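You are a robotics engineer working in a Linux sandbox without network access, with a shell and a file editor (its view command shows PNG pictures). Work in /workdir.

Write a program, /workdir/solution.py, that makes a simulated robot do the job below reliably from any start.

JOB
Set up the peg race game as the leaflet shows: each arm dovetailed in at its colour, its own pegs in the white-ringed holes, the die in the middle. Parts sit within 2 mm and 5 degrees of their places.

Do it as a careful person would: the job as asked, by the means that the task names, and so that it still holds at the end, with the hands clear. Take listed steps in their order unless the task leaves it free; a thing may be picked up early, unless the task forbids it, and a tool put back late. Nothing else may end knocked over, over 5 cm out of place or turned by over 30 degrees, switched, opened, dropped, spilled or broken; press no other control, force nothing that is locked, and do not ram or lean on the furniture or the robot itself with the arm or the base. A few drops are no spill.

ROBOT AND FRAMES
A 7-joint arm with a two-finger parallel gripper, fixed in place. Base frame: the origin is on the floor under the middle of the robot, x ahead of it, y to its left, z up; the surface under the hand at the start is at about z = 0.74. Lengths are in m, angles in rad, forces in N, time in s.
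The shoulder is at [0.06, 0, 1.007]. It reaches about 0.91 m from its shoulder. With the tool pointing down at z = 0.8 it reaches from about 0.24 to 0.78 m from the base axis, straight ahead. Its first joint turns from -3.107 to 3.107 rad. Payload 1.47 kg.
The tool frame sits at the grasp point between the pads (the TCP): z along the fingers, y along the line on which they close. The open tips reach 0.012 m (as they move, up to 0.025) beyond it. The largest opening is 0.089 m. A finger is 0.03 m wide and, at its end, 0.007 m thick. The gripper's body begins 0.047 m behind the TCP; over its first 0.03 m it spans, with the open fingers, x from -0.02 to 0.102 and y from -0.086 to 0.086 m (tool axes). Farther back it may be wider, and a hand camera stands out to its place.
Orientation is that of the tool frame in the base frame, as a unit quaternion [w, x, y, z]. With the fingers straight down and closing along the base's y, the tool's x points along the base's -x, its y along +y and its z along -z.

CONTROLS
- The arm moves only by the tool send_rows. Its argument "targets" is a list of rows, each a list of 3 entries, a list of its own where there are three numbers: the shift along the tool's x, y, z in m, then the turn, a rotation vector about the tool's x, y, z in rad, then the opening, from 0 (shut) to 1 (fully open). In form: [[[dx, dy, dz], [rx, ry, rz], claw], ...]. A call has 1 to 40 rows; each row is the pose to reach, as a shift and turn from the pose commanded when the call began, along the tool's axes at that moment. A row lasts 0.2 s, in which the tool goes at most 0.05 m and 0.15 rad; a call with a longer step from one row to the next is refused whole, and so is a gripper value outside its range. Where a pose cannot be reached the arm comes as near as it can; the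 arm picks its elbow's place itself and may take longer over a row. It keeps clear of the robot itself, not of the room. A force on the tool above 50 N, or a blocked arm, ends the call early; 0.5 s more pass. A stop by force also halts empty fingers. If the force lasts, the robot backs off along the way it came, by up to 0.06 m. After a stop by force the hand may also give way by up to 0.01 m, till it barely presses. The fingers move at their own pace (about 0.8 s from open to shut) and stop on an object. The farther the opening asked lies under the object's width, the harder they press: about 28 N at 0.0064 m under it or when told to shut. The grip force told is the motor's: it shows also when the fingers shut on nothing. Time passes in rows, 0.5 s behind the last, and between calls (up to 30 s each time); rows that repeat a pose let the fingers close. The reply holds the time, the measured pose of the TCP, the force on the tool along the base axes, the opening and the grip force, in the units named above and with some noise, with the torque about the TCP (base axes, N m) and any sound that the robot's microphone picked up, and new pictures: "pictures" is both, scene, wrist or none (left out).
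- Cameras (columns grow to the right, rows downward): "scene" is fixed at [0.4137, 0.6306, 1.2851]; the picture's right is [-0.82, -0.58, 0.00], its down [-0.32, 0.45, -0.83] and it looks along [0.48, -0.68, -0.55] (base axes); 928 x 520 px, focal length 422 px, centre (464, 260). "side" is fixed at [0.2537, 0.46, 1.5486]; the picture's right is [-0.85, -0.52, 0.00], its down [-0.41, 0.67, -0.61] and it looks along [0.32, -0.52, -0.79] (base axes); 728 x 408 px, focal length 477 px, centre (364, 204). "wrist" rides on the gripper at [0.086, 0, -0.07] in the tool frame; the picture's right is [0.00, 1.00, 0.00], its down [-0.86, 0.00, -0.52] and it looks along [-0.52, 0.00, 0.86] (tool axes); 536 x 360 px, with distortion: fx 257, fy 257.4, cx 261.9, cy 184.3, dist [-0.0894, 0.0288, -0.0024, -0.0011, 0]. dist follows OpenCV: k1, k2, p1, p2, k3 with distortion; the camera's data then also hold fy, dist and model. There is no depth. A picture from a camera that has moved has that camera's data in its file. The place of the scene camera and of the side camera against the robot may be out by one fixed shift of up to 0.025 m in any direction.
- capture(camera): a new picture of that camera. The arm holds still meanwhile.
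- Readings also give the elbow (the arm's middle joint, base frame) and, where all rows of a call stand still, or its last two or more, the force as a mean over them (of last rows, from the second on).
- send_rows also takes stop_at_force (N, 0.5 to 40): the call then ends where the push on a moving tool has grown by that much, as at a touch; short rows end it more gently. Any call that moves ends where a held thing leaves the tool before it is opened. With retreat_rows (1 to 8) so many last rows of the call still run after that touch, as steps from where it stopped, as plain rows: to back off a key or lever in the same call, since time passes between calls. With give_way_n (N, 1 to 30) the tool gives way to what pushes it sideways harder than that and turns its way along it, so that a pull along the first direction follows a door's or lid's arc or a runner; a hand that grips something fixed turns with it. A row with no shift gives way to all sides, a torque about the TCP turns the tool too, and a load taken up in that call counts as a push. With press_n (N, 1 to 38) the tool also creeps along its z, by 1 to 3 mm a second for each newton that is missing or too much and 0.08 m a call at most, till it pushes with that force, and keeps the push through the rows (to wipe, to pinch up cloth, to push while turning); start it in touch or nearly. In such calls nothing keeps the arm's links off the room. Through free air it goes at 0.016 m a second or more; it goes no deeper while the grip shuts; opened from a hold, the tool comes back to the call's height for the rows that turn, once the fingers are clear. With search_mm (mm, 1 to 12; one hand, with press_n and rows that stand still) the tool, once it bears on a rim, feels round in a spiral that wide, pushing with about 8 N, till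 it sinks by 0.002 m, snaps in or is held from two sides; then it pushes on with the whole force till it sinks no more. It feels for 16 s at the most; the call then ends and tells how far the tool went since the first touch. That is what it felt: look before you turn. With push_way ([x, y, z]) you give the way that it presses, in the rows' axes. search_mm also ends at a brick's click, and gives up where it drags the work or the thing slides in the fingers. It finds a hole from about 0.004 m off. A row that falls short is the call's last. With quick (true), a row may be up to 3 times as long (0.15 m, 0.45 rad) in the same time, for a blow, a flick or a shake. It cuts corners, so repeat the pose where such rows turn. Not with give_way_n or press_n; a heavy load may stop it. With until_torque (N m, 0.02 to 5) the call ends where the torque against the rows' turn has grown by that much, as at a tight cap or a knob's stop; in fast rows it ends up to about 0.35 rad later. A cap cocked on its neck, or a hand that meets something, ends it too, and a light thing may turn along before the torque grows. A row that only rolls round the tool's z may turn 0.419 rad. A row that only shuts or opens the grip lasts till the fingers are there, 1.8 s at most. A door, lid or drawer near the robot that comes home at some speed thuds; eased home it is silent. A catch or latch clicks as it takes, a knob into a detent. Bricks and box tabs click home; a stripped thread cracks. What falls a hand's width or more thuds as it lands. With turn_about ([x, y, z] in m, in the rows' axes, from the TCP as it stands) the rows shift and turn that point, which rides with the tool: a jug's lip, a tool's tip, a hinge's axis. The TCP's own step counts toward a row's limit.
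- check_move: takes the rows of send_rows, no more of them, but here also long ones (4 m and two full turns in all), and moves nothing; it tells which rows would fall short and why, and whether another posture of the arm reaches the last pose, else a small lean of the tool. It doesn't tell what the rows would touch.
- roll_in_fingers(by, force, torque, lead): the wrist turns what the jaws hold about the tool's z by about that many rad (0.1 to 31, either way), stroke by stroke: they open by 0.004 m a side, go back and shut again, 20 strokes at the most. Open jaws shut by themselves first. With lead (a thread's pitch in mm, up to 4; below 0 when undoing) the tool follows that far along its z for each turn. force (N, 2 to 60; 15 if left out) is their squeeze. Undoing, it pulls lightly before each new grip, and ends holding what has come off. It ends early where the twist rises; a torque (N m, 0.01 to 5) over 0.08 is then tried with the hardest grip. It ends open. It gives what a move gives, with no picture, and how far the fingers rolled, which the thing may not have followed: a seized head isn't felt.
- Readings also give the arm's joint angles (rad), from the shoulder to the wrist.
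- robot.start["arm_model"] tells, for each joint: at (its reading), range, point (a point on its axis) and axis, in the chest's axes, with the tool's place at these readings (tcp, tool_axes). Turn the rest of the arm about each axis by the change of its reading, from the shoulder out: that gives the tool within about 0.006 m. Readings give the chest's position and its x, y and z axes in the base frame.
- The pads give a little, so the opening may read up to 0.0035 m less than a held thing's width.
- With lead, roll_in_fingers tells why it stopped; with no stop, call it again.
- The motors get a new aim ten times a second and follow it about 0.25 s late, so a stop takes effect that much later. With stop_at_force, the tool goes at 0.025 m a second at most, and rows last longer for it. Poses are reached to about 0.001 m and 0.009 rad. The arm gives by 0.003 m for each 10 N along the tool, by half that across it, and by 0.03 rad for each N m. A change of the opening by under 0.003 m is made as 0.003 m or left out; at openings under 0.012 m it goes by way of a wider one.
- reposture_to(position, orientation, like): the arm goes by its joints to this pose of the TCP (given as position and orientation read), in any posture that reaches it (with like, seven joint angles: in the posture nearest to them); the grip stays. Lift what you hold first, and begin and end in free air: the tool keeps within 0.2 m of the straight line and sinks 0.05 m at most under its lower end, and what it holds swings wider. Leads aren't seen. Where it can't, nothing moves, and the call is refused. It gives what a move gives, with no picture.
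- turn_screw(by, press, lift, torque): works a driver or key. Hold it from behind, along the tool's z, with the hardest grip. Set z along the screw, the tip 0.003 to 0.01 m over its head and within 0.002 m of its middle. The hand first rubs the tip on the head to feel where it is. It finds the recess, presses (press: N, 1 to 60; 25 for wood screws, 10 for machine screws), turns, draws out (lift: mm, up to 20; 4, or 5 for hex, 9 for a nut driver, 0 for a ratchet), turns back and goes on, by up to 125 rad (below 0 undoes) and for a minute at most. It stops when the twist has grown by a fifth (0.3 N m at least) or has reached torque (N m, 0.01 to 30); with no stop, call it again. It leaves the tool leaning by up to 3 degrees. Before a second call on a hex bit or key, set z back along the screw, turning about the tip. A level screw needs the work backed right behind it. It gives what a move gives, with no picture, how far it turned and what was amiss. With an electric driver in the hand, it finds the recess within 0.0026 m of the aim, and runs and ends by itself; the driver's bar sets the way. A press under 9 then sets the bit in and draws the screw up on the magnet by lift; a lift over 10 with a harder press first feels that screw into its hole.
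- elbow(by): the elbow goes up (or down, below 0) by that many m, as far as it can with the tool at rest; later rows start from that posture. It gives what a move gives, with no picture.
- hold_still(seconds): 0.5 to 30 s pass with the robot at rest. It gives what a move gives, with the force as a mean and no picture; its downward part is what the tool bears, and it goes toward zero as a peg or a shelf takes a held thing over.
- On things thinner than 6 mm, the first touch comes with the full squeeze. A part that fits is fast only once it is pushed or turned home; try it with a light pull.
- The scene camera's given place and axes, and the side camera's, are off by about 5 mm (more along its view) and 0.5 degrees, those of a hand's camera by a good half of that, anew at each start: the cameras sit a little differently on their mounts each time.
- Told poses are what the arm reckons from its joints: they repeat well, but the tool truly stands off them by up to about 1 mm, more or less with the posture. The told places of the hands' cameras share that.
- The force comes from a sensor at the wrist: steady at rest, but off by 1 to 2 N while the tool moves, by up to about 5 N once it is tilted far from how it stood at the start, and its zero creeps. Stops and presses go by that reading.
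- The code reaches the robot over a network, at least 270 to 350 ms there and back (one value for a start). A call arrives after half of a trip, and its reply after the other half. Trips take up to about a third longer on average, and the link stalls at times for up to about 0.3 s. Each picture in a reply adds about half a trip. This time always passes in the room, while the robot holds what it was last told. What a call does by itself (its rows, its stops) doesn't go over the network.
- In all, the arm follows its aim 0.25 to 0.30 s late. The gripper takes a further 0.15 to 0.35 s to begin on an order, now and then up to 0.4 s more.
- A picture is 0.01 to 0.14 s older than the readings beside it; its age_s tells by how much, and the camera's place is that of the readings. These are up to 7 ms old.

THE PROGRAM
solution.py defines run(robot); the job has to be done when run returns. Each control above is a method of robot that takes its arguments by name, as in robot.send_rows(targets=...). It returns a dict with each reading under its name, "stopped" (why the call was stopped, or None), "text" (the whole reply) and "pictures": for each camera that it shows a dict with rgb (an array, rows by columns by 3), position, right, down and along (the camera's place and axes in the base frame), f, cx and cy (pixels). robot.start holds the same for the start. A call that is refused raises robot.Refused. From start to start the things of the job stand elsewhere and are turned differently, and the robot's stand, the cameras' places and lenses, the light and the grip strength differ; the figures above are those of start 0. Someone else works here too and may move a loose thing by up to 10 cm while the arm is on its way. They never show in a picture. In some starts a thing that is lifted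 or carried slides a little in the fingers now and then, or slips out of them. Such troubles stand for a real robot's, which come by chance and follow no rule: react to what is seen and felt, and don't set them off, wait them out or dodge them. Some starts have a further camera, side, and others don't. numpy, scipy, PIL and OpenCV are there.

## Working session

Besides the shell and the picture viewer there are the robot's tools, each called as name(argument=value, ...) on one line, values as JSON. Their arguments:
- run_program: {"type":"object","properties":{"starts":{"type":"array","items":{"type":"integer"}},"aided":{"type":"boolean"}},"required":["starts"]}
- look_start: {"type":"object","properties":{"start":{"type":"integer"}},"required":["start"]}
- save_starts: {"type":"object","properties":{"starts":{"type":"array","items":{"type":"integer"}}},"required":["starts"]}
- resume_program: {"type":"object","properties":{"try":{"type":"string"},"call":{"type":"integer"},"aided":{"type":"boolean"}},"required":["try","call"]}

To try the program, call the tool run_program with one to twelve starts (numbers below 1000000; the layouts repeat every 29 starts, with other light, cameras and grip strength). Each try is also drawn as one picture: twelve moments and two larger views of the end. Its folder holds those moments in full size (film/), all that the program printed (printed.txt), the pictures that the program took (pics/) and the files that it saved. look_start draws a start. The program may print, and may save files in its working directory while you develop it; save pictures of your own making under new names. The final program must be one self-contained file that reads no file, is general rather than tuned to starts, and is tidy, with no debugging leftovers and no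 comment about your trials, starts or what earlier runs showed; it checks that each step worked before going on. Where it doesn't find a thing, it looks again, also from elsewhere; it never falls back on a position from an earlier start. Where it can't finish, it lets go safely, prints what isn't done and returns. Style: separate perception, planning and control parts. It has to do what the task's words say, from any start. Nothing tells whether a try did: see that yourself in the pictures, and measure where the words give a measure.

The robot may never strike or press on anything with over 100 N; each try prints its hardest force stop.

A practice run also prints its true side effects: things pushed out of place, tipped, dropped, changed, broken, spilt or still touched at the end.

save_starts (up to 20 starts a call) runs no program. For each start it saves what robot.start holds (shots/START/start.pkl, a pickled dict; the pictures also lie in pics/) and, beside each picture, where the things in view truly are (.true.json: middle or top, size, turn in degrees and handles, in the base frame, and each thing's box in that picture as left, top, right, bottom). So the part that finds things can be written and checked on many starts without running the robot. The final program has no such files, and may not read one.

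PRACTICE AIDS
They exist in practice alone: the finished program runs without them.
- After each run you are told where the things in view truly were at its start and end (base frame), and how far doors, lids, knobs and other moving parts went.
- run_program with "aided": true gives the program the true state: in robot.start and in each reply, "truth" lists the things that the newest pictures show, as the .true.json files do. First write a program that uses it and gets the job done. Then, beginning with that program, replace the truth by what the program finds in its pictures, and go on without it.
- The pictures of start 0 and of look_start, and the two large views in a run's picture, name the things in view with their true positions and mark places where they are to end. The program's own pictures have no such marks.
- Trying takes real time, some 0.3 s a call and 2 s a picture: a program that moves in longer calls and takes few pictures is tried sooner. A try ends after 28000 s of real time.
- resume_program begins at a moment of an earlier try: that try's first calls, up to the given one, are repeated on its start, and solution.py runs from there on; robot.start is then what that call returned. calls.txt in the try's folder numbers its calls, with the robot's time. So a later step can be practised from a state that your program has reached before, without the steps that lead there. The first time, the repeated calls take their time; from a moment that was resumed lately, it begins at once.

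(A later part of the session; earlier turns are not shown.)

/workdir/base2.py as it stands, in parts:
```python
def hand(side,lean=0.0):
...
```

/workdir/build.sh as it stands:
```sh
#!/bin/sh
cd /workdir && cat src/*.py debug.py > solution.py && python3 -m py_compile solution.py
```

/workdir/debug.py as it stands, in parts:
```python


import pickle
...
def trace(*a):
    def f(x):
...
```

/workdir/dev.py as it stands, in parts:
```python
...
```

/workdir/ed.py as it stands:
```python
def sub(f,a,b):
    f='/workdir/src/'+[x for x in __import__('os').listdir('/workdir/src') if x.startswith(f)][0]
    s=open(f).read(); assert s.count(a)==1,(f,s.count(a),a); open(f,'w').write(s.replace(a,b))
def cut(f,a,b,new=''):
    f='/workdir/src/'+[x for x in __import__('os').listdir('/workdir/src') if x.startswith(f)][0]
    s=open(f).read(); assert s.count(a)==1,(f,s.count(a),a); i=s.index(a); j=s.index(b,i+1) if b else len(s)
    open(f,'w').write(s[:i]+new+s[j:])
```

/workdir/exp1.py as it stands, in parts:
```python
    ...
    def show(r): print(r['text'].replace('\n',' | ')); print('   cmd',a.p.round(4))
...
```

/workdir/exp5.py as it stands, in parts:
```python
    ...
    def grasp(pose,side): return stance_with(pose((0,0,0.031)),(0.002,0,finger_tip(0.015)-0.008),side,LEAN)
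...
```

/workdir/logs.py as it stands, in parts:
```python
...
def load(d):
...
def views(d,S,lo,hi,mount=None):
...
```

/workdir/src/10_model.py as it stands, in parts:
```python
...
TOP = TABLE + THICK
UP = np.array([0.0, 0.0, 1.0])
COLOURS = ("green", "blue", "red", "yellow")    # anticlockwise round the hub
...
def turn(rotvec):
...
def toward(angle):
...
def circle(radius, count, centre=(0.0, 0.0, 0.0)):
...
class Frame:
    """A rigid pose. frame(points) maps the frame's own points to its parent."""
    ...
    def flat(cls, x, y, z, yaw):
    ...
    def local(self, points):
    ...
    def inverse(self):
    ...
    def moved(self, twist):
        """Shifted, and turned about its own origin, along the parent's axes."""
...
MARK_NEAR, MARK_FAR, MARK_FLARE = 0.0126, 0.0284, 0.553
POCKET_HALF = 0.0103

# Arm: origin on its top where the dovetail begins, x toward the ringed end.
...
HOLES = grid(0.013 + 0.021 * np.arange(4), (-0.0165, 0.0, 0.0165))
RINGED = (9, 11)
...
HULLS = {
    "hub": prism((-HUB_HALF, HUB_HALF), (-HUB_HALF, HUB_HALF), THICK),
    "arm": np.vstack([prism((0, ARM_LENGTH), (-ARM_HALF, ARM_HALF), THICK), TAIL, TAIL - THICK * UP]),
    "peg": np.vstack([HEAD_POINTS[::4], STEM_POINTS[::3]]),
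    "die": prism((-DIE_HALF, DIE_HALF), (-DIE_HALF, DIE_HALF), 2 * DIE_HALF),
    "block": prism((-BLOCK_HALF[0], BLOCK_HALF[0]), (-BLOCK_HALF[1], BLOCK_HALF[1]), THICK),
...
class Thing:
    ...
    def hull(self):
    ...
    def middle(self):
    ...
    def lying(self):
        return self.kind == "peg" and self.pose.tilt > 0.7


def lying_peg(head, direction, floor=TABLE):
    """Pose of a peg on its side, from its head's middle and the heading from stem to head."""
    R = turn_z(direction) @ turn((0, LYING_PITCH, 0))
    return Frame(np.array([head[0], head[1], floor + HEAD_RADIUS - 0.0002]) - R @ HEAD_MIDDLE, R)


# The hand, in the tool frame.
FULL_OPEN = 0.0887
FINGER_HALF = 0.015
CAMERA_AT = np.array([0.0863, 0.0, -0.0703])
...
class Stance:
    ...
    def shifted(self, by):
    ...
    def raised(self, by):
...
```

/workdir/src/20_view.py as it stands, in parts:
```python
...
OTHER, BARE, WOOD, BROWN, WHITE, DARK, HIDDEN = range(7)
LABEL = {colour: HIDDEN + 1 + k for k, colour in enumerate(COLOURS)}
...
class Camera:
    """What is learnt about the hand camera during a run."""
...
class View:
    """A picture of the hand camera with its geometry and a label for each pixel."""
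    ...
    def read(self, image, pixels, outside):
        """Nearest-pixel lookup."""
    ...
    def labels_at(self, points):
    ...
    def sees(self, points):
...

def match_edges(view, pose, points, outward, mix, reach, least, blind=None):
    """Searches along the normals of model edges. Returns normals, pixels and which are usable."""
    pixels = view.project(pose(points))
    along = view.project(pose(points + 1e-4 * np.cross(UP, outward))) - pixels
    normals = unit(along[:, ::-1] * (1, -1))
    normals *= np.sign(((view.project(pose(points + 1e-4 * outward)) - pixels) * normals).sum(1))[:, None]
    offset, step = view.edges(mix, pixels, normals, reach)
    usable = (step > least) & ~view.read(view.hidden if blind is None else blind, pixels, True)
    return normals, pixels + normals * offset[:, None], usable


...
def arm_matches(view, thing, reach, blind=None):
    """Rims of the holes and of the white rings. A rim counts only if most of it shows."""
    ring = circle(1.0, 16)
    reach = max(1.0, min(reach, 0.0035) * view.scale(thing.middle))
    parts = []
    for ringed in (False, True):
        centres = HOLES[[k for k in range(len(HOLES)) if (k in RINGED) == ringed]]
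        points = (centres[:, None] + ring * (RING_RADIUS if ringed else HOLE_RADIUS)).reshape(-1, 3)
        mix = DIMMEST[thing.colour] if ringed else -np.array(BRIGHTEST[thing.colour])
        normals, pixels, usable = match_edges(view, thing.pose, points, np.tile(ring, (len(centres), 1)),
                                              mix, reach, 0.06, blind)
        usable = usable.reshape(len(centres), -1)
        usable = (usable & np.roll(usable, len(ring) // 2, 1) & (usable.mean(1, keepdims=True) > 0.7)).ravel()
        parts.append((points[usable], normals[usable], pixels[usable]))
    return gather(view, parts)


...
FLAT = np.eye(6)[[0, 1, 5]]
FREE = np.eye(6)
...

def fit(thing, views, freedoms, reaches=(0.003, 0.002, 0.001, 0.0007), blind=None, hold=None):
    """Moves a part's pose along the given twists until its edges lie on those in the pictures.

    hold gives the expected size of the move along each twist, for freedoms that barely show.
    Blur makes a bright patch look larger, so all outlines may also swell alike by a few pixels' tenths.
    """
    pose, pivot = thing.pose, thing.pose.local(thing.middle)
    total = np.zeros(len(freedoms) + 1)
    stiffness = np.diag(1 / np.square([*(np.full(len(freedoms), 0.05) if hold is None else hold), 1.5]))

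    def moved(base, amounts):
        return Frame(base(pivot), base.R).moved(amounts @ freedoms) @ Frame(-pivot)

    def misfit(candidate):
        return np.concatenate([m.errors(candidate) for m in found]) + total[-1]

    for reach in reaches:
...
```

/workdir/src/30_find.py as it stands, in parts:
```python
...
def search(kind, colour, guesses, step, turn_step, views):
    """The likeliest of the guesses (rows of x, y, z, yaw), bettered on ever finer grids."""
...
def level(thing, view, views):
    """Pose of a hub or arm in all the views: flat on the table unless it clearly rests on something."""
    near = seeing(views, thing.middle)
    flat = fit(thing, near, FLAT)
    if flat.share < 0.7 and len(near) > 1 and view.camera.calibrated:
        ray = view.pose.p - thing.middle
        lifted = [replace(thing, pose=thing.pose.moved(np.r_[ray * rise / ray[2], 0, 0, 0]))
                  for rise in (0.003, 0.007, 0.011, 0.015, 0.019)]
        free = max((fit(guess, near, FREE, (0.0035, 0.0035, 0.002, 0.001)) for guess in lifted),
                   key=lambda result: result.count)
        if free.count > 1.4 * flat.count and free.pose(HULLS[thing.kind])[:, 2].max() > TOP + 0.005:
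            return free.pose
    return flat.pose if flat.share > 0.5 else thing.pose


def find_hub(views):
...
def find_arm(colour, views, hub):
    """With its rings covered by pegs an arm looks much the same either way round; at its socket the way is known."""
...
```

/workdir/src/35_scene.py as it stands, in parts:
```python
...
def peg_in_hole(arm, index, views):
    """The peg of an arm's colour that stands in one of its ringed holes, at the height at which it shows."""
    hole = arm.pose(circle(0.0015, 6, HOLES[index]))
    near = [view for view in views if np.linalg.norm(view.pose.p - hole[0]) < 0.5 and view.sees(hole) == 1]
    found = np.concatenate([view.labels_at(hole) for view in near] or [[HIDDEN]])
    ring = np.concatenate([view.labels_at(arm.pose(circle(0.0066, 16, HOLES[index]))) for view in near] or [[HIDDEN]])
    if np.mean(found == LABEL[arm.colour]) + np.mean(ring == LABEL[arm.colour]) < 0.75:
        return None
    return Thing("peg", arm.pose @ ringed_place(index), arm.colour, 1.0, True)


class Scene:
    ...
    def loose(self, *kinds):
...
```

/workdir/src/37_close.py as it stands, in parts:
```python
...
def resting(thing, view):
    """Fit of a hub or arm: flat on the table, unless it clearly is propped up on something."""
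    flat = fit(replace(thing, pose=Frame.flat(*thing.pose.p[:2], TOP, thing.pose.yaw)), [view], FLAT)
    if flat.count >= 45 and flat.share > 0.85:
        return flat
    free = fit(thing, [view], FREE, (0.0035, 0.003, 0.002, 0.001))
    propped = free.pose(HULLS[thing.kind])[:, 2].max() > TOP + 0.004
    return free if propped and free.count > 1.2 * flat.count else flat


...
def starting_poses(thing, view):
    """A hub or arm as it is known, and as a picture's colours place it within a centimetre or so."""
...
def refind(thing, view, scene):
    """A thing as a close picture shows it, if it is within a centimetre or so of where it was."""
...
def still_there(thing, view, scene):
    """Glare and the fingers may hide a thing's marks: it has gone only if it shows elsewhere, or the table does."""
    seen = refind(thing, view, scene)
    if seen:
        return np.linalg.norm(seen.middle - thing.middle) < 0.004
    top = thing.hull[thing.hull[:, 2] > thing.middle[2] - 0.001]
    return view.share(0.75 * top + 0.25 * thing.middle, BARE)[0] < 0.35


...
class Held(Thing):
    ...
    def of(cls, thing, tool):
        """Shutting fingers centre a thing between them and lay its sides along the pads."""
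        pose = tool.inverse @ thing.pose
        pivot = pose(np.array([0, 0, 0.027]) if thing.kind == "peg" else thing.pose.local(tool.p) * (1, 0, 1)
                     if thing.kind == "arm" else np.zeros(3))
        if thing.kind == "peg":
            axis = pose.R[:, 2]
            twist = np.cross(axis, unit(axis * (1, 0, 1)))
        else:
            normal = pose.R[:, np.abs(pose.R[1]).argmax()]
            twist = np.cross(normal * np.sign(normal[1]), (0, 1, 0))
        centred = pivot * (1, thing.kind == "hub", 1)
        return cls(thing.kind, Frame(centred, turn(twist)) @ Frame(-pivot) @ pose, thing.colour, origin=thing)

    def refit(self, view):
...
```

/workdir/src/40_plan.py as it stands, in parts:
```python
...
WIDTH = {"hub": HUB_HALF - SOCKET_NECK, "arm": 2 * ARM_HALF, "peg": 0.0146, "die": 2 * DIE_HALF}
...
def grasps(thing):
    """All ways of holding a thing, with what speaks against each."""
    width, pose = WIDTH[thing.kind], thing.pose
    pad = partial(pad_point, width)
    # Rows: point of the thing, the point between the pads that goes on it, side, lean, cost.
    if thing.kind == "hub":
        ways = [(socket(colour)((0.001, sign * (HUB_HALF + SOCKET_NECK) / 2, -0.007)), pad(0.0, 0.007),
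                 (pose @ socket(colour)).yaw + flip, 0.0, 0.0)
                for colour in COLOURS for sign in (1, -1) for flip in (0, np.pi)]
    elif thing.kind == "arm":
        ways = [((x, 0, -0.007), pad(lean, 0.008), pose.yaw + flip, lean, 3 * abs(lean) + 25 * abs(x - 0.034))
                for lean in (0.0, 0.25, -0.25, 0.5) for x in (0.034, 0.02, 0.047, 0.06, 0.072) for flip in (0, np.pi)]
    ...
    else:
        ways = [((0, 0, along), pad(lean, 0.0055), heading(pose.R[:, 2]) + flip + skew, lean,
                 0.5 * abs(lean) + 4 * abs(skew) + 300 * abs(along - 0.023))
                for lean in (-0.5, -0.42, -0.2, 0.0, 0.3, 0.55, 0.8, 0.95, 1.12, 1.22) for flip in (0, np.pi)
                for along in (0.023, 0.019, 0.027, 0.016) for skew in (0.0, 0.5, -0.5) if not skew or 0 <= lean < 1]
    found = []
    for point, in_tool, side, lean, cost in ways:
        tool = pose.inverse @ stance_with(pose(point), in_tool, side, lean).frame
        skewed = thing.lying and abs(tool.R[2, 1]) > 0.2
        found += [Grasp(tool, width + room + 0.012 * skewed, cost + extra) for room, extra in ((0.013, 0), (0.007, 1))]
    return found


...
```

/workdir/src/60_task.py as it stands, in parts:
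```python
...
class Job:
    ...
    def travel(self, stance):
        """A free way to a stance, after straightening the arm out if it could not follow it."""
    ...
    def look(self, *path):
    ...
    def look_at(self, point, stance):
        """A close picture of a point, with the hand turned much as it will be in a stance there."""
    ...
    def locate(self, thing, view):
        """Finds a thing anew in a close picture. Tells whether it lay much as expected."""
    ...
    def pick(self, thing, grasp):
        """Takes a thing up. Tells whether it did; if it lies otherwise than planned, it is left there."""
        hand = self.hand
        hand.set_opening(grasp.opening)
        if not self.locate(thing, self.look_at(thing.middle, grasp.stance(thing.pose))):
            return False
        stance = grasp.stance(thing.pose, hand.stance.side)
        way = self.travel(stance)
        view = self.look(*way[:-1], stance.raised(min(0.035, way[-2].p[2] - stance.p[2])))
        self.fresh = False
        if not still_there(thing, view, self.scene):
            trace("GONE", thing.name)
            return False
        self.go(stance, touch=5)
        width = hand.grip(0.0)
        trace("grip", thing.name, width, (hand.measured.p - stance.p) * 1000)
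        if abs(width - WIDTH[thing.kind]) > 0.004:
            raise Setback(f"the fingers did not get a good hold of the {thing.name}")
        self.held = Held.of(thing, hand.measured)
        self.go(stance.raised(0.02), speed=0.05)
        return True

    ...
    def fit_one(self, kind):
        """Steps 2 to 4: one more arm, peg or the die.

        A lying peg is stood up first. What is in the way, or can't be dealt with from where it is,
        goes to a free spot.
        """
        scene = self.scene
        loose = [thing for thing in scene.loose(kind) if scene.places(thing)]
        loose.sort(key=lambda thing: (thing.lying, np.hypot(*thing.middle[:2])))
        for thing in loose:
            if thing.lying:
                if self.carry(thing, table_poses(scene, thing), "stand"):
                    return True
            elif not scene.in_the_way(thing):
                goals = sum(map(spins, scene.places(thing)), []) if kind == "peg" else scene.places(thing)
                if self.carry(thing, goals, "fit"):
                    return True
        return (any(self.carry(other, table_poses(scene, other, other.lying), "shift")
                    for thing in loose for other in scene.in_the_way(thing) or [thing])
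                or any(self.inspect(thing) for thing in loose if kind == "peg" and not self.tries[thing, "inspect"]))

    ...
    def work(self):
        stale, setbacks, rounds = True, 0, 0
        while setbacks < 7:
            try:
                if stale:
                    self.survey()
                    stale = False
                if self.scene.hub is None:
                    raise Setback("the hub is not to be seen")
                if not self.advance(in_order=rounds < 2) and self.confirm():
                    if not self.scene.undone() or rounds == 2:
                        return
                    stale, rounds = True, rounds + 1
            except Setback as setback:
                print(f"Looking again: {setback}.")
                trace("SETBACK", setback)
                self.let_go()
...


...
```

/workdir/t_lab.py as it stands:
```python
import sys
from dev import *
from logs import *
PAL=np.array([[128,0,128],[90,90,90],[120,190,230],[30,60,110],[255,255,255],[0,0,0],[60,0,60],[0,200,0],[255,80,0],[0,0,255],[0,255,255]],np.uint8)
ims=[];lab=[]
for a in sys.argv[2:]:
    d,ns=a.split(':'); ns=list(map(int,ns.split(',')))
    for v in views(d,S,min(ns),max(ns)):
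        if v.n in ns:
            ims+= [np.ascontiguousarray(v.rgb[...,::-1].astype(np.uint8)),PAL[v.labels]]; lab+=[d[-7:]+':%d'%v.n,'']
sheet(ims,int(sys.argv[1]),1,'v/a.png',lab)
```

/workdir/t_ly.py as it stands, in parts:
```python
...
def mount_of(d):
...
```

```bash
cd /workdir && cat > t_hole2.py <<'E'
from t_ly import *
import glob,os
from multiprocessing import Pool
def one(d):
    out=[]
    log=open(f'runs/{d}/log.txt').read().split('\n')
    ns=[int(l.split()[0]) for l in log if ' scene ' in l][1:4]
    L=load(d)
    for n in ns:
        lo=max(m for m,k,kw,r in L if k=='reposture_to' and m<n-8)
        vs=views(d,S,lo,n,mount_of(d))
        if not vs: continue
        vs[0].camera.calibrated=True
        hub=find_hub(vs); T=np.array([t['centre'] for v in vs for t in v.truth if t['name']=='game peg'])
        for c in COLOURS:
            arm=find_arm(c,vs,hub)
            if not arm: continue
            for index in RINGED:
                hole = arm.pose(circle(0.0015, 6, HOLES[index]))
                near = [view for view in vs if np.linalg.norm(view.pose.p - hole[0]) < 0.5 and view.sees(hole) == 1]
                if not near: continue
                found = np.concatenate([view.labels_at(hole) for view in near])
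                ring = np.concatenate([view.labels_at(arm.pose(circle(0.0066, 16, HOLES[index]))) for view in near])
                occ=np.linalg.norm(T[:,:2]-hole[0,:2],axis=1).min()<0.005
                out.append((occ,round(np.mean(found==LABEL[c])+np.mean(ring==LABEL[c]),2),round(np.mean(ring==LABEL[c]),2),round(np.mean(ring==WHITE),2),d,n,c,len(near)))
    return out
if __name__=='__main__':
    ds=[os.path.basename(p) for p in glob.glob('runs/01[569]_start*')]
    R=sum(Pool(4).map(one,ds),[])
    E=sorted([r for r in R if not r[0]],key=lambda r:-r[1]); O=sorted([r for r in R if r[0]],key=lambda r:r[1])
    print(len(E),len(O)); print(*E[:10],sep='\n'); print(*O[:10],sep='\n')
E
nproc; time python3 t_hole2.py
```

```text
2
221 99
(np.False_, np.float64(0.58), np.float64(0.0), np.float64(1.0), '015_start59', 149, 'blue', 2)
(np.False_, np.float64(0.58), np.float64(0.0), np.float64(1.0), '016_start88', 123, 'blue', 2)
(np.False_, np.float64(0.58), np.float64(0.0), np.float64(1.0), '019_start70', 150, 'blue', 4)
(np.False_, np.float64(0.57), np.float64(0.0), np.float64(1.0), '019_start70', 150, 'green', 5)
(np.False_, np.float64(0.53), np.float64(0.0), np.float64(1.0), '016_start76', 217, 'blue', 5)
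(np.False_, np.float64(0.53), np.float64(0.0), np.float64(1.0), '019_start112', 74, 'blue', 5)
(np.False_, np.float64(0.5), np.float64(0.0), np.float64(1.0), '016_start76', 142, 'blue', 6)
(np.False_, np.float64(0.5), np.float64(0.0), np.float64(1.0), '019_start70', 150, 'blue', 5)
(np.False_, np.float64(0.5), np.float64(0.0), np.float64(1.0), '019_start70', 228, 'blue', 5)
(np.False_, np.float64(0.47), np.float64(0.0), np.float64(0.92), '019_start70', 228, 'blue', 5)
(np.True_, np.float64(0.92), np.float64(0.32), np.float64(0.0), '019_start88', 268, 'yellow', 5)
(np.True_, np.float64(0.96), np.float64(0.32), np.float64(0.0), '015_start60', 243, 'yellow', 5)
(np.True_, np.float64(1.04), np.float64(0.62), np.float64(0.09), '015_start71', 427, 'green', 4)
(np.True_, np.float64(1.04), np.float64(0.38), np.float64(0.0), '015_start59', 397, 'yellow', 3)
(np.True_, np.float64(1.06), np.float64(0.64), np.float64(0.09), '015_start71', 393, 'green', 4)
(np.True_, np.float64(1.07), np.float64(0.28), np.float64(0.0), '019_start88', 317, 'yellow', 4)
(np.True_, np.float64(1.17), np.float64(0.4), np.float64(0.0), '015_start59', 425, 'yellow', 3)
(np.True_, np.float64(1.17), np.float64(0.4), np.float64(0.0), '015_start72', 301, 'yellow', 6)
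(np.True_, np.float64(1.17), np.float64(0.42), np.float64(0.0), '019_start88', 317, 'yellow', 4)
(np.True_, np.float64(1.18), np.float64(0.39), np.float64(0.0), '015_start71', 427, 'yellow', 4)
real	0m32.185s
user	0m58.704s
sys	0m3.638s
```

```bash
cd /workdir && sed -i 's/key=lambda r:-r\[1\])/key=lambda r:r[3]-r[2])/; s/key=lambda r:r\[1\])/key=lambda r:r[2]-r[3])/' t_hole2.py && python3 t_hole2.py | sed 's/np.float64//g'
```

```text
221 99
(np.False_, (0.0), (0.0), (0.0), '019_start77', 49, 'green', 2)
(np.False_, (0.0), (0.0), (0.0), '019_start77', 73, 'green', 3)
(np.False_, (0.0), (0.0), (0.0), '019_start77', 152, 'green', 3)
(np.False_, (0.0), (0.0), (0.02), '019_start66', 245, 'yellow', 3)
(np.False_, (0.0), (0.0), (0.36), '019_start70', 228, 'yellow', 5)
(np.False_, (0.0), (0.0), (0.48), '019_start70', 228, 'yellow', 4)
(np.False_, (0.0), (0.0), (0.58), '015_start71', 145, 'yellow', 4)
(np.False_, (0.0), (0.0), (0.61), '015_start71', 145, 'yellow', 4)
(np.False_, (0.0), (0.0), (0.72), '016_start88', 160, 'yellow', 5)
(np.False_, (0.0), (0.0), (0.77), '016_start80', 61, 'yellow', 6)
(np.True_, (1.07), (0.28), (0.0), '019_start88', 317, 'yellow', 4)
(np.True_, (1.23), (0.31), (0.0), '019_start66', 245, 'yellow', 4)
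(np.True_, (0.96), (0.32), (0.0), '015_start60', 243, 'yellow', 5)
(np.True_, (0.92), (0.32), (0.0), '019_start88', 268, 'yellow', 5)
(np.True_, (1.19), (0.36), (0.0), '019_start70', 603, 'yellow', 4)
(np.True_, (1.04), (0.38), (0.0), '015_start59', 397, 'yellow', 3)
(np.True_, (1.18), (0.39), (0.0), '015_start71', 427, 'yellow', 4)
(np.True_, (1.39), (0.39), (0.0), '015_start59', 397, 'red', 5)
(np.True_, (1.39), (0.39), (0.0), '015_start59', 397, 'red', 4)
(np.True_, (1.22), (0.39), (0.0), '019_start70', 603, 'yellow', 4)
```

```bash
cd /workdir && python3 - <<'E'
from ed import *
sub('35','''    if np.mean(found == LABEL[arm.colour]) + np.mean(ring == LABEL[arm.colour]) < 0.75:
''','''    if 0.3 * np.mean(found == LABEL[arm.colour]) + np.mean(ring == LABEL[arm.colour]) - np.mean(ring == WHITE) < 0.28:
''')
sub('10','''        return self.kind == "peg" and self.pose.tilt > 0.7
''','''        return self.kind == "peg" and self.pose.tilt > 0.7

    @property
    def propped(self):
        """A hub or arm that rests on another thing."""
        return self.kind in ("hub", "arm") and self.hull[:, 2].max() > TOP + 0.004

    @property
    def flattened(self):
        """Its pose with the tilt taken out."""
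        return self.pose if self.kind == "peg" else Frame.flat(*self.pose.p, self.pose.yaw)
''')
sub('37','''    propped = free.pose(HULLS[thing.kind])[:, 2].max() > TOP + 0.004
    return free if propped and free.count > 1.2 * flat.count else flat
''','''    return free if replace(thing, pose=free.pose).propped and free.count > 1.2 * flat.count else flat
''')
sub('30','''free.pose(HULLS[thing.kind])[:, 2].max() > TOP + 0.005:''','''replace(thing, pose=free.pose).propped:''')
sub('37','''    seen = refind(thing, view, scene)
    if seen:''','''    seen = not thing.propped and refind(thing, view, scene)
    if seen:''')
sub('37','''    top = thing.hull[thing.hull[:, 2] > thing.middle[2] - 0.001]
''','''    top = thing.hull[thing.hull[:, 2] > thing.middle[2] - 0.001 if thing.kind == "peg" else HULLS[thing.kind][:, 2] == 0]
''')
sub('40','''    width, pose = WIDTH[thing.kind], thing.pose
''','''    width, pose = WIDTH[thing.kind], thing.flattened
''')
sub('40','''        skewed = thing.lying and abs(tool.R[2, 1]) > 0.2
''','''        skewed = thing.lying and abs(tool.R[2, 1]) > 0.2
        cost += 8 * abs((thing.pose @ tool).R[2, 1])
''')
sub('60','''        if not self.locate(thing, self.look_at(thing.middle, grasp.stance(thing.pose))):
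            return False
        stance = grasp.stance(thing.pose, hand.stance.side)
        way = self.travel(stance)
        view = self.look(*way[:-1], stance.raised(min(0.035, way[-2].p[2] - stance.p[2])))
''','''        propped = thing.propped
        if not self.locate(thing, self.look_at(thing.middle, grasp.stance(thing.pose))) or thing.propped != propped:
            return False
        stance = grasp.stance(thing.pose, hand.stance.side)
        way = self.travel(stance)
        upward = thing.pose.R[:, 2] if propped else UP
        view = self.look(*way[:-1], stance.shifted(upward * min(0.035, way[-2].p[2] - stance.p[2])))
''')
sub('60','''        loose.sort(key=lambda thing: (thing.lying, np.hypot''','''        loose.sort(key=lambda thing: (not thing.propped, thing.lying, np.hypot''')
E
./build.sh; grep -n "def still_there" -A9 src/37_close.py
```

```text
87:def still_there(thing, view, scene):
88-    """Glare and the fingers may hide a thing's marks: it has gone only if it shows elsewhere, or the table does."""
89-    seen = not thing.propped and refind(thing, view, scene)
90-    if seen:
91-        return np.linalg.norm(seen.middle - thing.middle) < 0.004
92-    top = thing.hull[thing.hull[:, 2] > thing.middle[2] - 0.001 if thing.kind == "peg" else HULLS[thing.kind][:, 2] == 0]
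93-    return view.share(0.75 * top + 0.25 * thing.middle, BARE)[0] < 0.35
94-
95-
96-def nearest_peg(peg, views, scene):
```

```bash
cd /workdir && python3 - <<'E'
from ed import *
sub('37','''    top = thing.hull[thing.hull[:, 2] > thing.middle[2] - 0.001 if thing.kind == "peg" else HULLS[thing.kind][:, 2] == 0]
''','''    top = thing.hull[thing.hull[:, 2] > thing.middle[2] - 0.001]
''')
sub('37','''        pivot = pose(np.array([0, 0, 0.027]) if thing.kind == "peg" else thing.pose.local(tool.p) * (1, 0, 1)
                     if thing.kind == "arm" else np.zeros(3))
''','''        tcp = pose.inverse.p
        pivot = pose({"hub": tcp, "arm": tcp * (1, 0, 1), "peg": (0, 0, 0.027), "die": (0, 0, 0)}[thing.kind])
''')
sub('37','''        centred = pivot * (1, thing.kind == "hub", 1)
        return cls(thing.kind, Frame(centred, turn(twist)) @ Frame(-pivot) @ pose, thing.colour, origin=thing)
''','''        squared = Frame(pivot * (1, 0, 1), turn(twist)) @ Frame(-pivot) @ pose
        return cls(thing.kind, squared, thing.colour, origin=thing)
''')
E
./build.sh; sed -n 45,52p runs/019_start77/calls.txt | cut -c1-150
```

```text
45 113.3 s send_rows
46 116.4 s send_rows
47 119.6 s send_rows
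48 122.8 s send_rows
49 126.0 s send_rows
50 129.4 s check_move
51 129.9 s check_move
52 135.1 s send_rows
```

resume_program(try="019_start77", call=49, aided=true)

```text
start 77: the program ran to its end; ended at 886 s after 406 calls; force stops 0; side effects: none; picture: runs/020_start77/film.png
truly, at the start (base frame, m): game hub middle [0.643, -0.415, 0.749], turned -107.0 degrees; game arm middle [0.42, -0.215, 0.749], turned -76.0 degrees; game arm middle [0.23, -0.538, 0.749], turned -130.0 degrees; game arm middle [0.498, -0.437, 0.749], turned -119.0 degrees; game arm middle [0.599, -0.171, 0.749], turned 27.0 degrees; game peg middle [0.699, -0.15, 0.759], turned 93.0 degrees; game peg middle [0.748, -0.122, 0.759], turned 3.0 degrees; game peg middle [0.651, -0.283, 0.759], turned -36.0 degrees; game peg middle [0.788, -0.337, 0.759], turned -30.0 degrees; game peg middle [0.505, -0.538, 0.759], turned 43.0 degrees; game peg middle [0.459, -0.514, 0.759], turned 107.0 degrees; game peg middle [0.33, -0.596, 0.759], turned 126.0 degrees; game peg middle [0.466, -0.733, 0.747], turned -134.0 degrees; game die middle [0.256, -0.627, 0.749], turned 25.0 degrees
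truly, at the end (base frame, m): game hub middle [0.294, -0.352, 0.749], turned 9.0 degrees; game arm middle [0.307, -0.433, 0.749], turned -171.0 degrees; game arm middle [0.374, -0.338, 0.749], turned -80.0 degrees; game arm middle [0.281, -0.272, 0.749], turned 10.0 degrees; game arm middle [0.213, -0.365, 0.749], turned 98.0 degrees; game peg middle [0.257, -0.235, 0.764], turned 146.0 degrees; game peg middle [0.297, -0.475, 0.764], turned 13.0 degrees; game peg middle [0.411, -0.316, 0.764], turned -47.0 degrees; game peg middle [0.171, -0.354, 0.764], turned -135.0 degrees; game peg middle [0.33, -0.47, 0.764], turned 30.0 degrees; game peg middle [0.176, -0.387, 0.764], turned 70.0 degrees; game peg middle [0.29, -0.23, 0.764], turned 91.0 degrees; game peg middle [0.416, -0.348, 0.764], turned 27.0 degrees; game die middle [0.294, -0.352, 0.759], turned 9.0 degrees
Looking again: the yellow arm slipped out of the fingers.
The game is set up.
```

```bash
cd /workdir && grep -vE "^[0-9]+ (entry|lead-in|elbow|examine)" runs/020_start77/log.txt | cut -c1-250 | head -50;  grep -vE "^[0-9]+ (entry|lead-in|elbow|examine)" runs/020_start77/log.txt | cut -c1-250 | tail -32
```

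```text
22 mount [ 2.43  1.27  2.45 -4.38  2.59  0.53] 14 True
22 scene hub 0.545,-0.407; green arm 0.504,-0.441; blue arm 0.597,-0.164; red arm 0.428,-0.214; yellow arm 0.237,-0.543; block 0.784,-0.273; block 0.422,-0.691; green peg 0.331,-0.596; green peg 0.699,-0.149; blue peg 0.789,-0.335; blue peg 0.460,-0.
23 move hub take 0.2 0.0 put -0.6 0.0 0.0465 0 28
26 locate hub [-6.24  1.64  0.  ] 0.8125
28 GONE hub
29 move hub take 0.2 0.0 put -0.6 0.0 0.0465 0 24
31 locate hub [ 0.61 -0.37  0.  ] 0.8125
33 GONE hub
34 move hub take -1.5 0.0 put -0.6 0.0 0.0465 3 26
36 locate hub [ 2.12 -0.28 12.46] 1.0
37 move hub take -1.3 0.24 put 1.0 0.0 0.0465 6 40
39 locate hub [ 0.08 -0.31  0.1 ] 1.0
43 grip hub 0.0341 [-0.35  0.12 -0.08]
49 down hub [-0.15 -0.32  0.4 ] [-0.4, 0.1, -0.1] True
54 locate hub [-0.14 -0.7   0.  ] 1.0
55 move red arm take 0.7 0.0 put -0.5 0.0 0.065 0 36
57 locate red arm [-0.31 -0.21  0.  ] 1.0
61 grip red arm 0.052 [0.54 0.78 0.11]
64 held red arm [-0.02  0.   -0.23] 0.2765 160 0.8989
64 locate hub [0.3  0.65 0.  ] 1.0
70 seat [ 0.54 -0.25  0.31] [-0.3, 0.1, 0.2] True
75 move yellow arm take 0.5 0.0 put 0.9 0.0 0.065 0 40
77 locate yellow arm [-1.46 -0.25  0.  ] 0.9494
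81 grip yellow arm 0.052 [0.05 0.3  0.21]
84 STOP stopped in row 6: the held thing left the tool; the commanded pose is now the measured one
84 SETBACK the yellow arm slipped out of the fingers
101 scene hub 0.293,-0.350; green arm 0.503,-0.441; blue arm 0.596,-0.164; red arm* 0.307,-0.438; yellow arm 0.240,-0.518; block 0.783,-0.272; block 0.421,-0.689; green peg 0.331,-0.596; green peg 0.699,-0.148; blue peg 0.789,-0.336; blue peg 0.461,-
102 move yellow arm take 0.6 0.0 put 0.9 0.0 0.065 0 40
104 locate yellow arm [-0.49 -0.    0.  ] 0.9389
108 grip yellow arm 0.052 [ 0.17  0.25 -0.19]
112 held yellow arm [-0.45  0.19  0.34] 0.2061 155 0.9012
112 locate hub [-0.21 -0.01  0.  ] 1.0
118 seat [ 0.6  -0.59 -0.3 ] [-0.5, 0.6, 4.7] False
123 move blue arm take -0.8 0.0 put 1.2 0.0 0.065 0 40
125 locate blue arm [-0.86 -0.28  0.  ] 0.9323
129 grip blue arm 0.052 [ 0.29  0.34 -0.09]
132 held blue arm [ 0.15  0.43 -0.56] 0.2734 154 0.9059
132 locate hub [ 0.42 -0.21  0.  ] 1.0
138 seat [ 0.31 -1.1   0.12] [-0.8, 0.7, 6.1] False
143 move green arm take 0.2 0.0 put 2.5 0.0 0.065 0 22
145 locate green arm [-1.89 -0.47  0.  ] 0.9389
149 grip green arm 0.052 [-0.23  0.37 -0.49]
152 held green arm [-0.26  0.4  -0.13] 0.071 155 0.9012
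152 locate hub [ 0.33 -0.88  0.  ] 1.0
160 seat [ 0.55 -1.29 -0.  ] [0.3, 0.1, 4.0] False
165 move green peg take 0.0 0.0 put -1.0 0.0 0.0276 0 40
168 locate green peg [-1.21 -1.25  0.  ] 0.9228
172 grip green peg 0.0148 [ 0.21  0.37 -0.36]
175 locate green arm [-0.44  0.21  0.  ] 0.9792
181 seat [ 0.56 -0.01 -0.6 ] [-0.4, 0.4, 0.1] True
271 locate red peg [-0.75 -0.69  0.  ] 0.8735
275 grip red peg 0.0144 [-0.33  0.16 -0.49]
279 locate red arm [ 0.07 -0.61  0.  ] 1.0
285 seat [ 0.48 -0.75 -0.1 ] [0.1, 0.2, 0.1] True
290 move blue peg take -0.3 0.75 put -1.4 0.75 0.0276 0 4
292 locate blue peg [ 0.26 -1.44  0.  ] 0.897
296 grip blue peg 0.0144 [-0.38  0.14 -0.27]
299 locate blue arm [-0.5   2.76  0.  ] 1.0
308 seat [0.08 0.1  0.  ] [0.2, 0.0, -0.1] True
312 no move yellow peg 0
312 tangled 0 [ 0.62  0.05 -1.33  2.55 -0.73  0.88  2.36]
315 move yellow peg take 0.2 0.8 put -1.3 0.8 0.0276 0 36
317 locate yellow peg [ 0.13 -1.88  0.  ] 0.8281
321 grip yellow peg 0.0144 [ 0.19  0.24 -0.1 ]
328 down yellow peg [ 0.57  0.16 -1.  ] [0.6, -0.3, 0.1] True
333 locate yellow peg None None
339 inspect (True, array([ 0.1 , -0.5 ,  0.75]), 0.7031471323119788)
340 move yellow peg take 1.9 1.12 put 0.2 -0.5 0.0276 0 24
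342 locate yellow peg [-0.14  0.25  0.  ] 0.8331
346 grip yellow peg 0.0148 [-0.05 -0.01 -0.41]
352 down yellow peg [0.44 0.13 0.86] [0.2, 0.0, 0.2] True
356 locate yellow peg [-0.26  0.94  0.  ] 0.8431
357 move yellow peg take -0.3 0.0 put -0.4 0.0 0.0276 0 40
359 locate yellow peg [ 0.2  -0.15  0.  ] 0.8351
363 grip yellow peg 0.0148 [0.16 0.81 0.14]
366 locate yellow arm [-0.68  1.68  0.  ] 0.9457
373 seat [ 0.17 -0.17  0.51] [0.3, 0.1, 0.4] True
378 move die take 0.0 0.0 put -0.5 0.0 0.032 0 40
380 locate die [-1.7  0.1  0. ] 0.7938
384 grip die 0.0189 [-0.05 -0.2  -0.1 ]
387 locate hub [ 0.71 -0.01  0.  ] 1.0
393 seat [ 0.19 -0.01 -0.2 ] [0.2, 0.0, 0.3] True
```

```bash
cd /workdir && cat > t_prop.py <<'E'
from t_ly import *
import time
d='020_start77'
for v in views(d,S,26,39,mount_of(d)):
    t=Thing('hub',Frame.flat(0.545,-0.407,TOP,np.radians(-115)+0))
    best=None
    for k in range(4):
        t=Thing('hub',Frame.flat(0.545,-0.407,TOP,np.radians(-115+90*k)))
        g=starting_poses(t,v)
        if g and (best is None or g[1].score>best[1].score): best=g
    for g in best or []:
        flat=fit(g,[v],FLAT); out=[]
        ray=v.pose.p-g.middle
        for rise in (0,0.006,0.012,0.018):
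            f=fit(replace(g,pose=g.pose.moved(np.r_[ray*rise/ray[2],0,0,0])),[v],FREE,(0.0035,0.003,0.002,0.001))
            out.append('%d %.2f z%.3f t%.2f'%(f.count,f.share,f.pose.p[2],f.pose.tilt))
        print(v.n,'%.2f'%g.score,flat.count,'%.2f'%flat.share,out)
E
python3 t_prop.py; python3 t_ly.py 020_start77:yellow:333; python3 t_lab.py 4 020_start77:26,333
```

```text
26 0.00 104 0.81 ['105 0.82 z0.771 t0.12', '101 0.79 z0.771 t0.10', '111 0.87 z0.770 t0.15', '105 0.82 z0.771 t0.13']
26 1.00 103 0.80 ['96 0.75 z0.772 t0.06', '96 0.75 z0.772 t0.06', '96 0.75 z0.772 t0.06', '96 0.75 z0.772 t0.06']
28 0.00 61 0.74 ['22 0.79 z0.717 t0.03', '15 0.60 z0.738 t0.03', '127 0.99 z0.771 t0.20', '126 0.98 z0.771 t0.19']
28 1.00 80 0.70 ['108 0.84 z0.771 t0.16', '108 0.84 z0.771 t0.16', '108 0.84 z0.771 t0.16', '110 0.86 z0.771 t0.17']
31 0.00 104 0.81 ['103 0.80 z0.771 t0.13', '103 0.80 z0.771 t0.13', '101 0.79 z0.771 t0.12', '102 0.80 z0.771 t0.13']
31 1.00 100 0.78 ['96 0.75 z0.772 t0.05', '96 0.75 z0.772 t0.06', '96 0.75 z0.772 t0.05', '96 0.75 z0.772 t0.05']
33 0.00 56 0.68 ['20 0.77 z0.715 t0.03', '21 0.81 z0.715 t0.03', '128 1.00 z0.770 t0.19', '128 1.00 z0.770 t0.19']
33 1.00 79 0.66 ['111 0.87 z0.770 t0.17', '111 0.87 z0.770 t0.17', '111 0.87 z0.770 t0.17', '119 0.93 z0.770 t0.17']
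36 0.00 85 0.82 ['128 1.00 z0.769 t0.22', '128 1.00 z0.771 t0.25', '128 1.00 z0.771 t0.25', '128 1.00 z0.771 t0.25']
36 1.00 47 0.37 ['128 1.00 z0.771 t0.25', '128 1.00 z0.770 t0.24', '128 1.00 z0.771 t0.25', '128 1.00 z0.771 t0.25']
39 0.00 99 0.77 ['122 0.95 z0.771 t0.05', '123 0.96 z0.771 t0.05', '122 0.95 z0.771 t0.05', '122 0.95 z0.771 t0.05']
39 1.00 98 0.77 ['121 0.95 z0.771 t0.05', '120 0.94 z0.771 t0.05', '122 0.95 z0.771 t0.05', '122 0.95 z0.771 t0.05']
333 [256.  93.] stand 0.617 stem -0.35  lying ['0.573 1.12', '0.622 -0.01', '0.553 -0.01'] [ 0.0971 -0.5044  0.7473]
```

View /workdir/v/a.png

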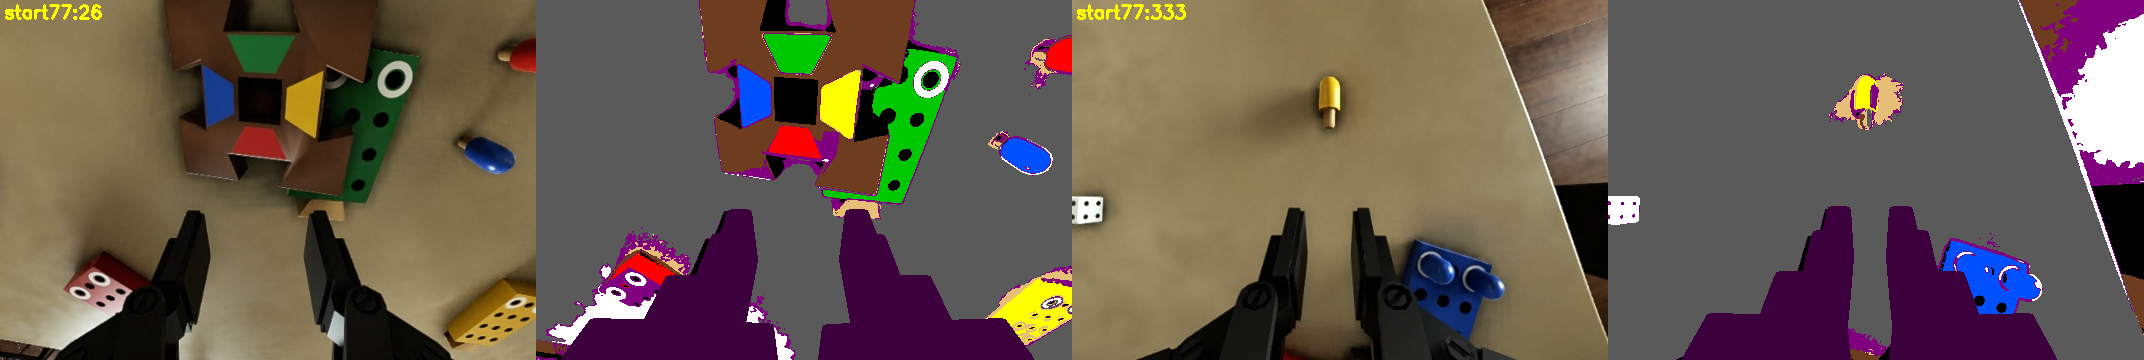

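```bash
cd /workdir && grep -n "hold=\|blind\|FREE" src/*.py | grep -v "def \|20_view"; sed -i 's/(0.0035,0.003,0.002,0.001))/(0.0035,0.003,0.002,0.001),hold=(.05,.05,.05,.5,.5,.5))/' t_prop.py; python3 t_prop.py
```

```text
src/30_find.py:133:        free = max((fit(guess, near, FREE, (0.0035, 0.0035, 0.002, 0.001)) for guess in lifted),
src/37_close.py:12:    free = fit(thing, [view], FREE, (0.0035, 0.003, 0.002, 0.001))
src/37_close.py:141:            result = max((fit(Thing("arm", pose, self.colour), [view], FREE, (0.0035, 0.003, 0.002, 0.001, 0.0007))
26 0.00 104 0.81 ['128 1.00 z0.770 t0.26', '128 1.00 z0.770 t0.25', '128 1.00 z0.770 t0.26', '128 1.00 z0.770 t0.26']
26 1.00 103 0.80 ['127 0.99 z0.770 t0.26', '128 1.00 z0.770 t0.26', '128 1.00 z0.770 t0.26', '127 0.99 z0.770 t0.25']
28 0.00 61 0.74 ['55 0.85 z0.745 t0.71', '50 0.86 z0.745 t0.77', '42 0.68 z0.785 t0.66', '93 0.98 z0.773 t0.27']
28 1.00 80 0.70 ['128 1.00 z0.771 t0.26', '128 1.00 z0.771 t0.26', '128 1.00 z0.771 t0.26', '128 1.00 z0.771 t0.26']
31 0.00 104 0.81 ['128 1.00 z0.771 t0.26', '128 1.00 z0.771 t0.26', '128 1.00 z0.771 t0.26', '128 1.00 z0.771 t0.26']
31 1.00 100 0.78 ['128 1.00 z0.771 t0.26', '128 1.00 z0.771 t0.26', '128 1.00 z0.771 t0.26', '128 1.00 z0.771 t0.26']
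33 0.00 56 0.68 ['41 0.72 z0.748 t0.56', '38 0.60 z0.746 t0.58', '35 0.71 z0.788 t0.75', '128 1.00 z0.771 t0.25']
33 1.00 79 0.66 ['128 1.00 z0.770 t0.25', '128 1.00 z0.770 t0.25', '128 1.00 z0.770 t0.25', '128 1.00 z0.770 t0.26']
36 0.00 85 0.82 ['128 1.00 z0.771 t0.27', '128 1.00 z0.771 t0.27', '128 1.00 z0.771 t0.27', '128 1.00 z0.771 t0.27']
36 1.00 47 0.37 ['128 1.00 z0.771 t0.27', '128 1.00 z0.771 t0.27', '128 1.00 z0.771 t0.27', '128 1.00 z0.771 t0.27']
39 0.00 99 0.77 ['121 0.95 z0.771 t0.15', '121 0.95 z0.771 t0.15', '121 0.95 z0.771 t0.15', '122 0.95 z0.771 t0.15']
39 1.00 98 0.77 ['121 0.95 z0.771 t0.15', '122 0.95 z0.771 t0.15', '122 0.95 z0.771 t0.15', '121 0.95 z0.771 t0.15']
```

```bash
cd /workdir && python3 - <<'E'
import re
from ed import *
f='src/20_view.py'; s=open(f).read()
s=s.replace(', blind=None, hold=None):',', sway=0.05):').replace(', blind=None','').replace('view.hidden if blind is None else blind','view.hidden').replace(', blind)',')')
s=s.replace('''    hold gives the expected size of the move along each twist, for freedoms that barely show.
''','''    sway is the turn to be expected, which steadies freedoms that barely show.
''')
s=s.replace('''np.square([*(np.full(len(freedoms), 0.05) if hold is None else hold), 1.5]))''','''np.square([*(freedoms @ np.repeat((0.05, sway), 3)), 1.5]))''')
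open(f,'w').write(s)
sub('30','''        free = max((fit(guess, near, FREE, (0.0035, 0.0035, 0.002, 0.001)) for guess in lifted),''','''        free = max((fit(guess, near, FREE, (0.0035, 0.0035, 0.002, 0.001), sway=0.4) for guess in lifted),''')
sub('37','''    free = fit(thing, [view], FREE, (0.0035, 0.003, 0.002, 0.001))
    return free if replace(thing, pose=free.pose).propped and free.count > 1.2 * flat.count else flat''','''    free = fit(thing, [view], FREE, (0.0035, 0.003, 0.002, 0.001), sway=0.4)
    return free if replace(thing, pose=free.pose).propped and free.count > 1.15 * flat.count else flat''')
sub('10','''POCKET_HALF = 0.0103
''','')
E
grep -n blind src/*.py; ./build.sh; grep -n "reach, 0.06\|reach, 0.05" -B1 src/20_view.py
```

```text
221-        normals, pixels, usable = match_edges(view, thing.pose, points, np.tile(ring, (len(centres), 1)),
222:                                              mix, reach, 0.06)
--
239-        normals, pixels, usable = match_edges(view, thing.pose, points @ R.T, outward @ R.T,
240:                                              PAINT[colour], reach, 0.05)
```

```bash
cd /workdir && cat > t_prop2.py <<'E'
from t_ly import *
import glob,os,re
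from multiprocessing import Pool
def one(d):
    out=[]
    log=open(f'runs/{d}/log.txt').read().split('\n')
    ns=[(int(l.split()[0]),l.split()[2]) for l in log if re.match(r'\d+ (locate|examine) (hub|\w+ arm)',l)]
    L={n:r for n,k,kw,r in load(d)}
    cam=Camera(); cam.mount=np.array(mount_of(d))/1000; cam.table_tint=View(next(r for n,r in L.items() if n and r.get('pictures')),cam).tint
    for n,col in ns:
        if not L[n].get('pictures'): continue
        v=View(L[n],cam); kind='hub' if col=='hub' else 'arm'; col=None if col=='hub' else col
        best=None
        for t in L[n]['truth']:
            if t['name']!='game '+kind: continue
            c=np.array(t['centre'])
            if np.linalg.norm(c-v.pose.p)>0.35: continue
            g=[]
            for k in range(4):
                yaw=np.radians(t['yaw']+90*k); p=c-(0.036*toward(yaw) if kind=='arm' else 0)
                g.append((p[0],p[1],TOP,yaw))
            s=search(kind,col,np.array(g),0.001,0.02,[v])
            if best is None or s.score>best[0].score: best=(s,t)
        if not best or best[0].score<0.6: continue
        th,t=best
        flat=fit(th,[v],FLAT); r=resting(th,v)
        out.append((d,n,th.name,t.get('tilt',0),replace(th,pose=r.pose).propped,flat.count,round(flat.share,2),r.count,round(r.share,2),round(r.pose.p[2],3)))
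    return out
if __name__=='__main__':
    ds=[os.path.basename(p) for p in glob.glob('runs/01[569]_start*')]
    R=sum(Pool(2).map(one,ds),[])
    print(len(R),sum(r[6]<=0.85 for r in R)); print(*[r for r in R if r[4] or r[3]],sep='\n')
E
time python3 t_prop2.py | sed 's/np.float64//g'
```

```text
1070 12
('016_start88', 247, 'hub', 0, np.True_, 34, 0.74, 49, 0.84, (0.772))
('019_start87', 270, 'yellow arm', 15, np.True_, 83, 0.59, 192, 1.0, (0.781))
('019_start87', 277, 'yellow arm', 14, np.True_, 69, 0.65, 192, 1.0, (0.779))
('019_start77', 52, 'hub', 15, np.True_, 41, 0.32, 128, 1.0, (0.771))
('019_start77', 77, 'hub', 15, np.True_, 90, 0.7, 128, 1.0, (0.77))
('019_start77', 83, 'hub', 15, np.True_, 51, 0.4, 128, 1.0, (0.771))
('019_start77', 89, 'hub', 15, np.True_, 67, 0.52, 128, 1.0, (0.771))
('019_start77', 156, 'hub', 15, np.True_, 103, 0.8, 128, 1.0, (0.771))
('019_start77', 177, 'hub', 15, np.True_, 49, 0.38, 128, 1.0, (0.771))
real	0m30.458s
user	0m49.789s
sys	0m2.129s
```

```bash
cd /workdir && python3 - <<'E'
from ed import *
sub('37','''    return free if replace(thing, pose=free.pose).propped and free.count > 1.15 * flat.count else flat''','''    clear = free.count > max(80, 1.15 * flat.count) and free.share > 0.85
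    return free if clear and replace(thing, pose=free.pose).propped else flat''')
sub('60','while setbacks < 7','while setbacks < 12')
E
./build.sh
```

```text
(no output)
```

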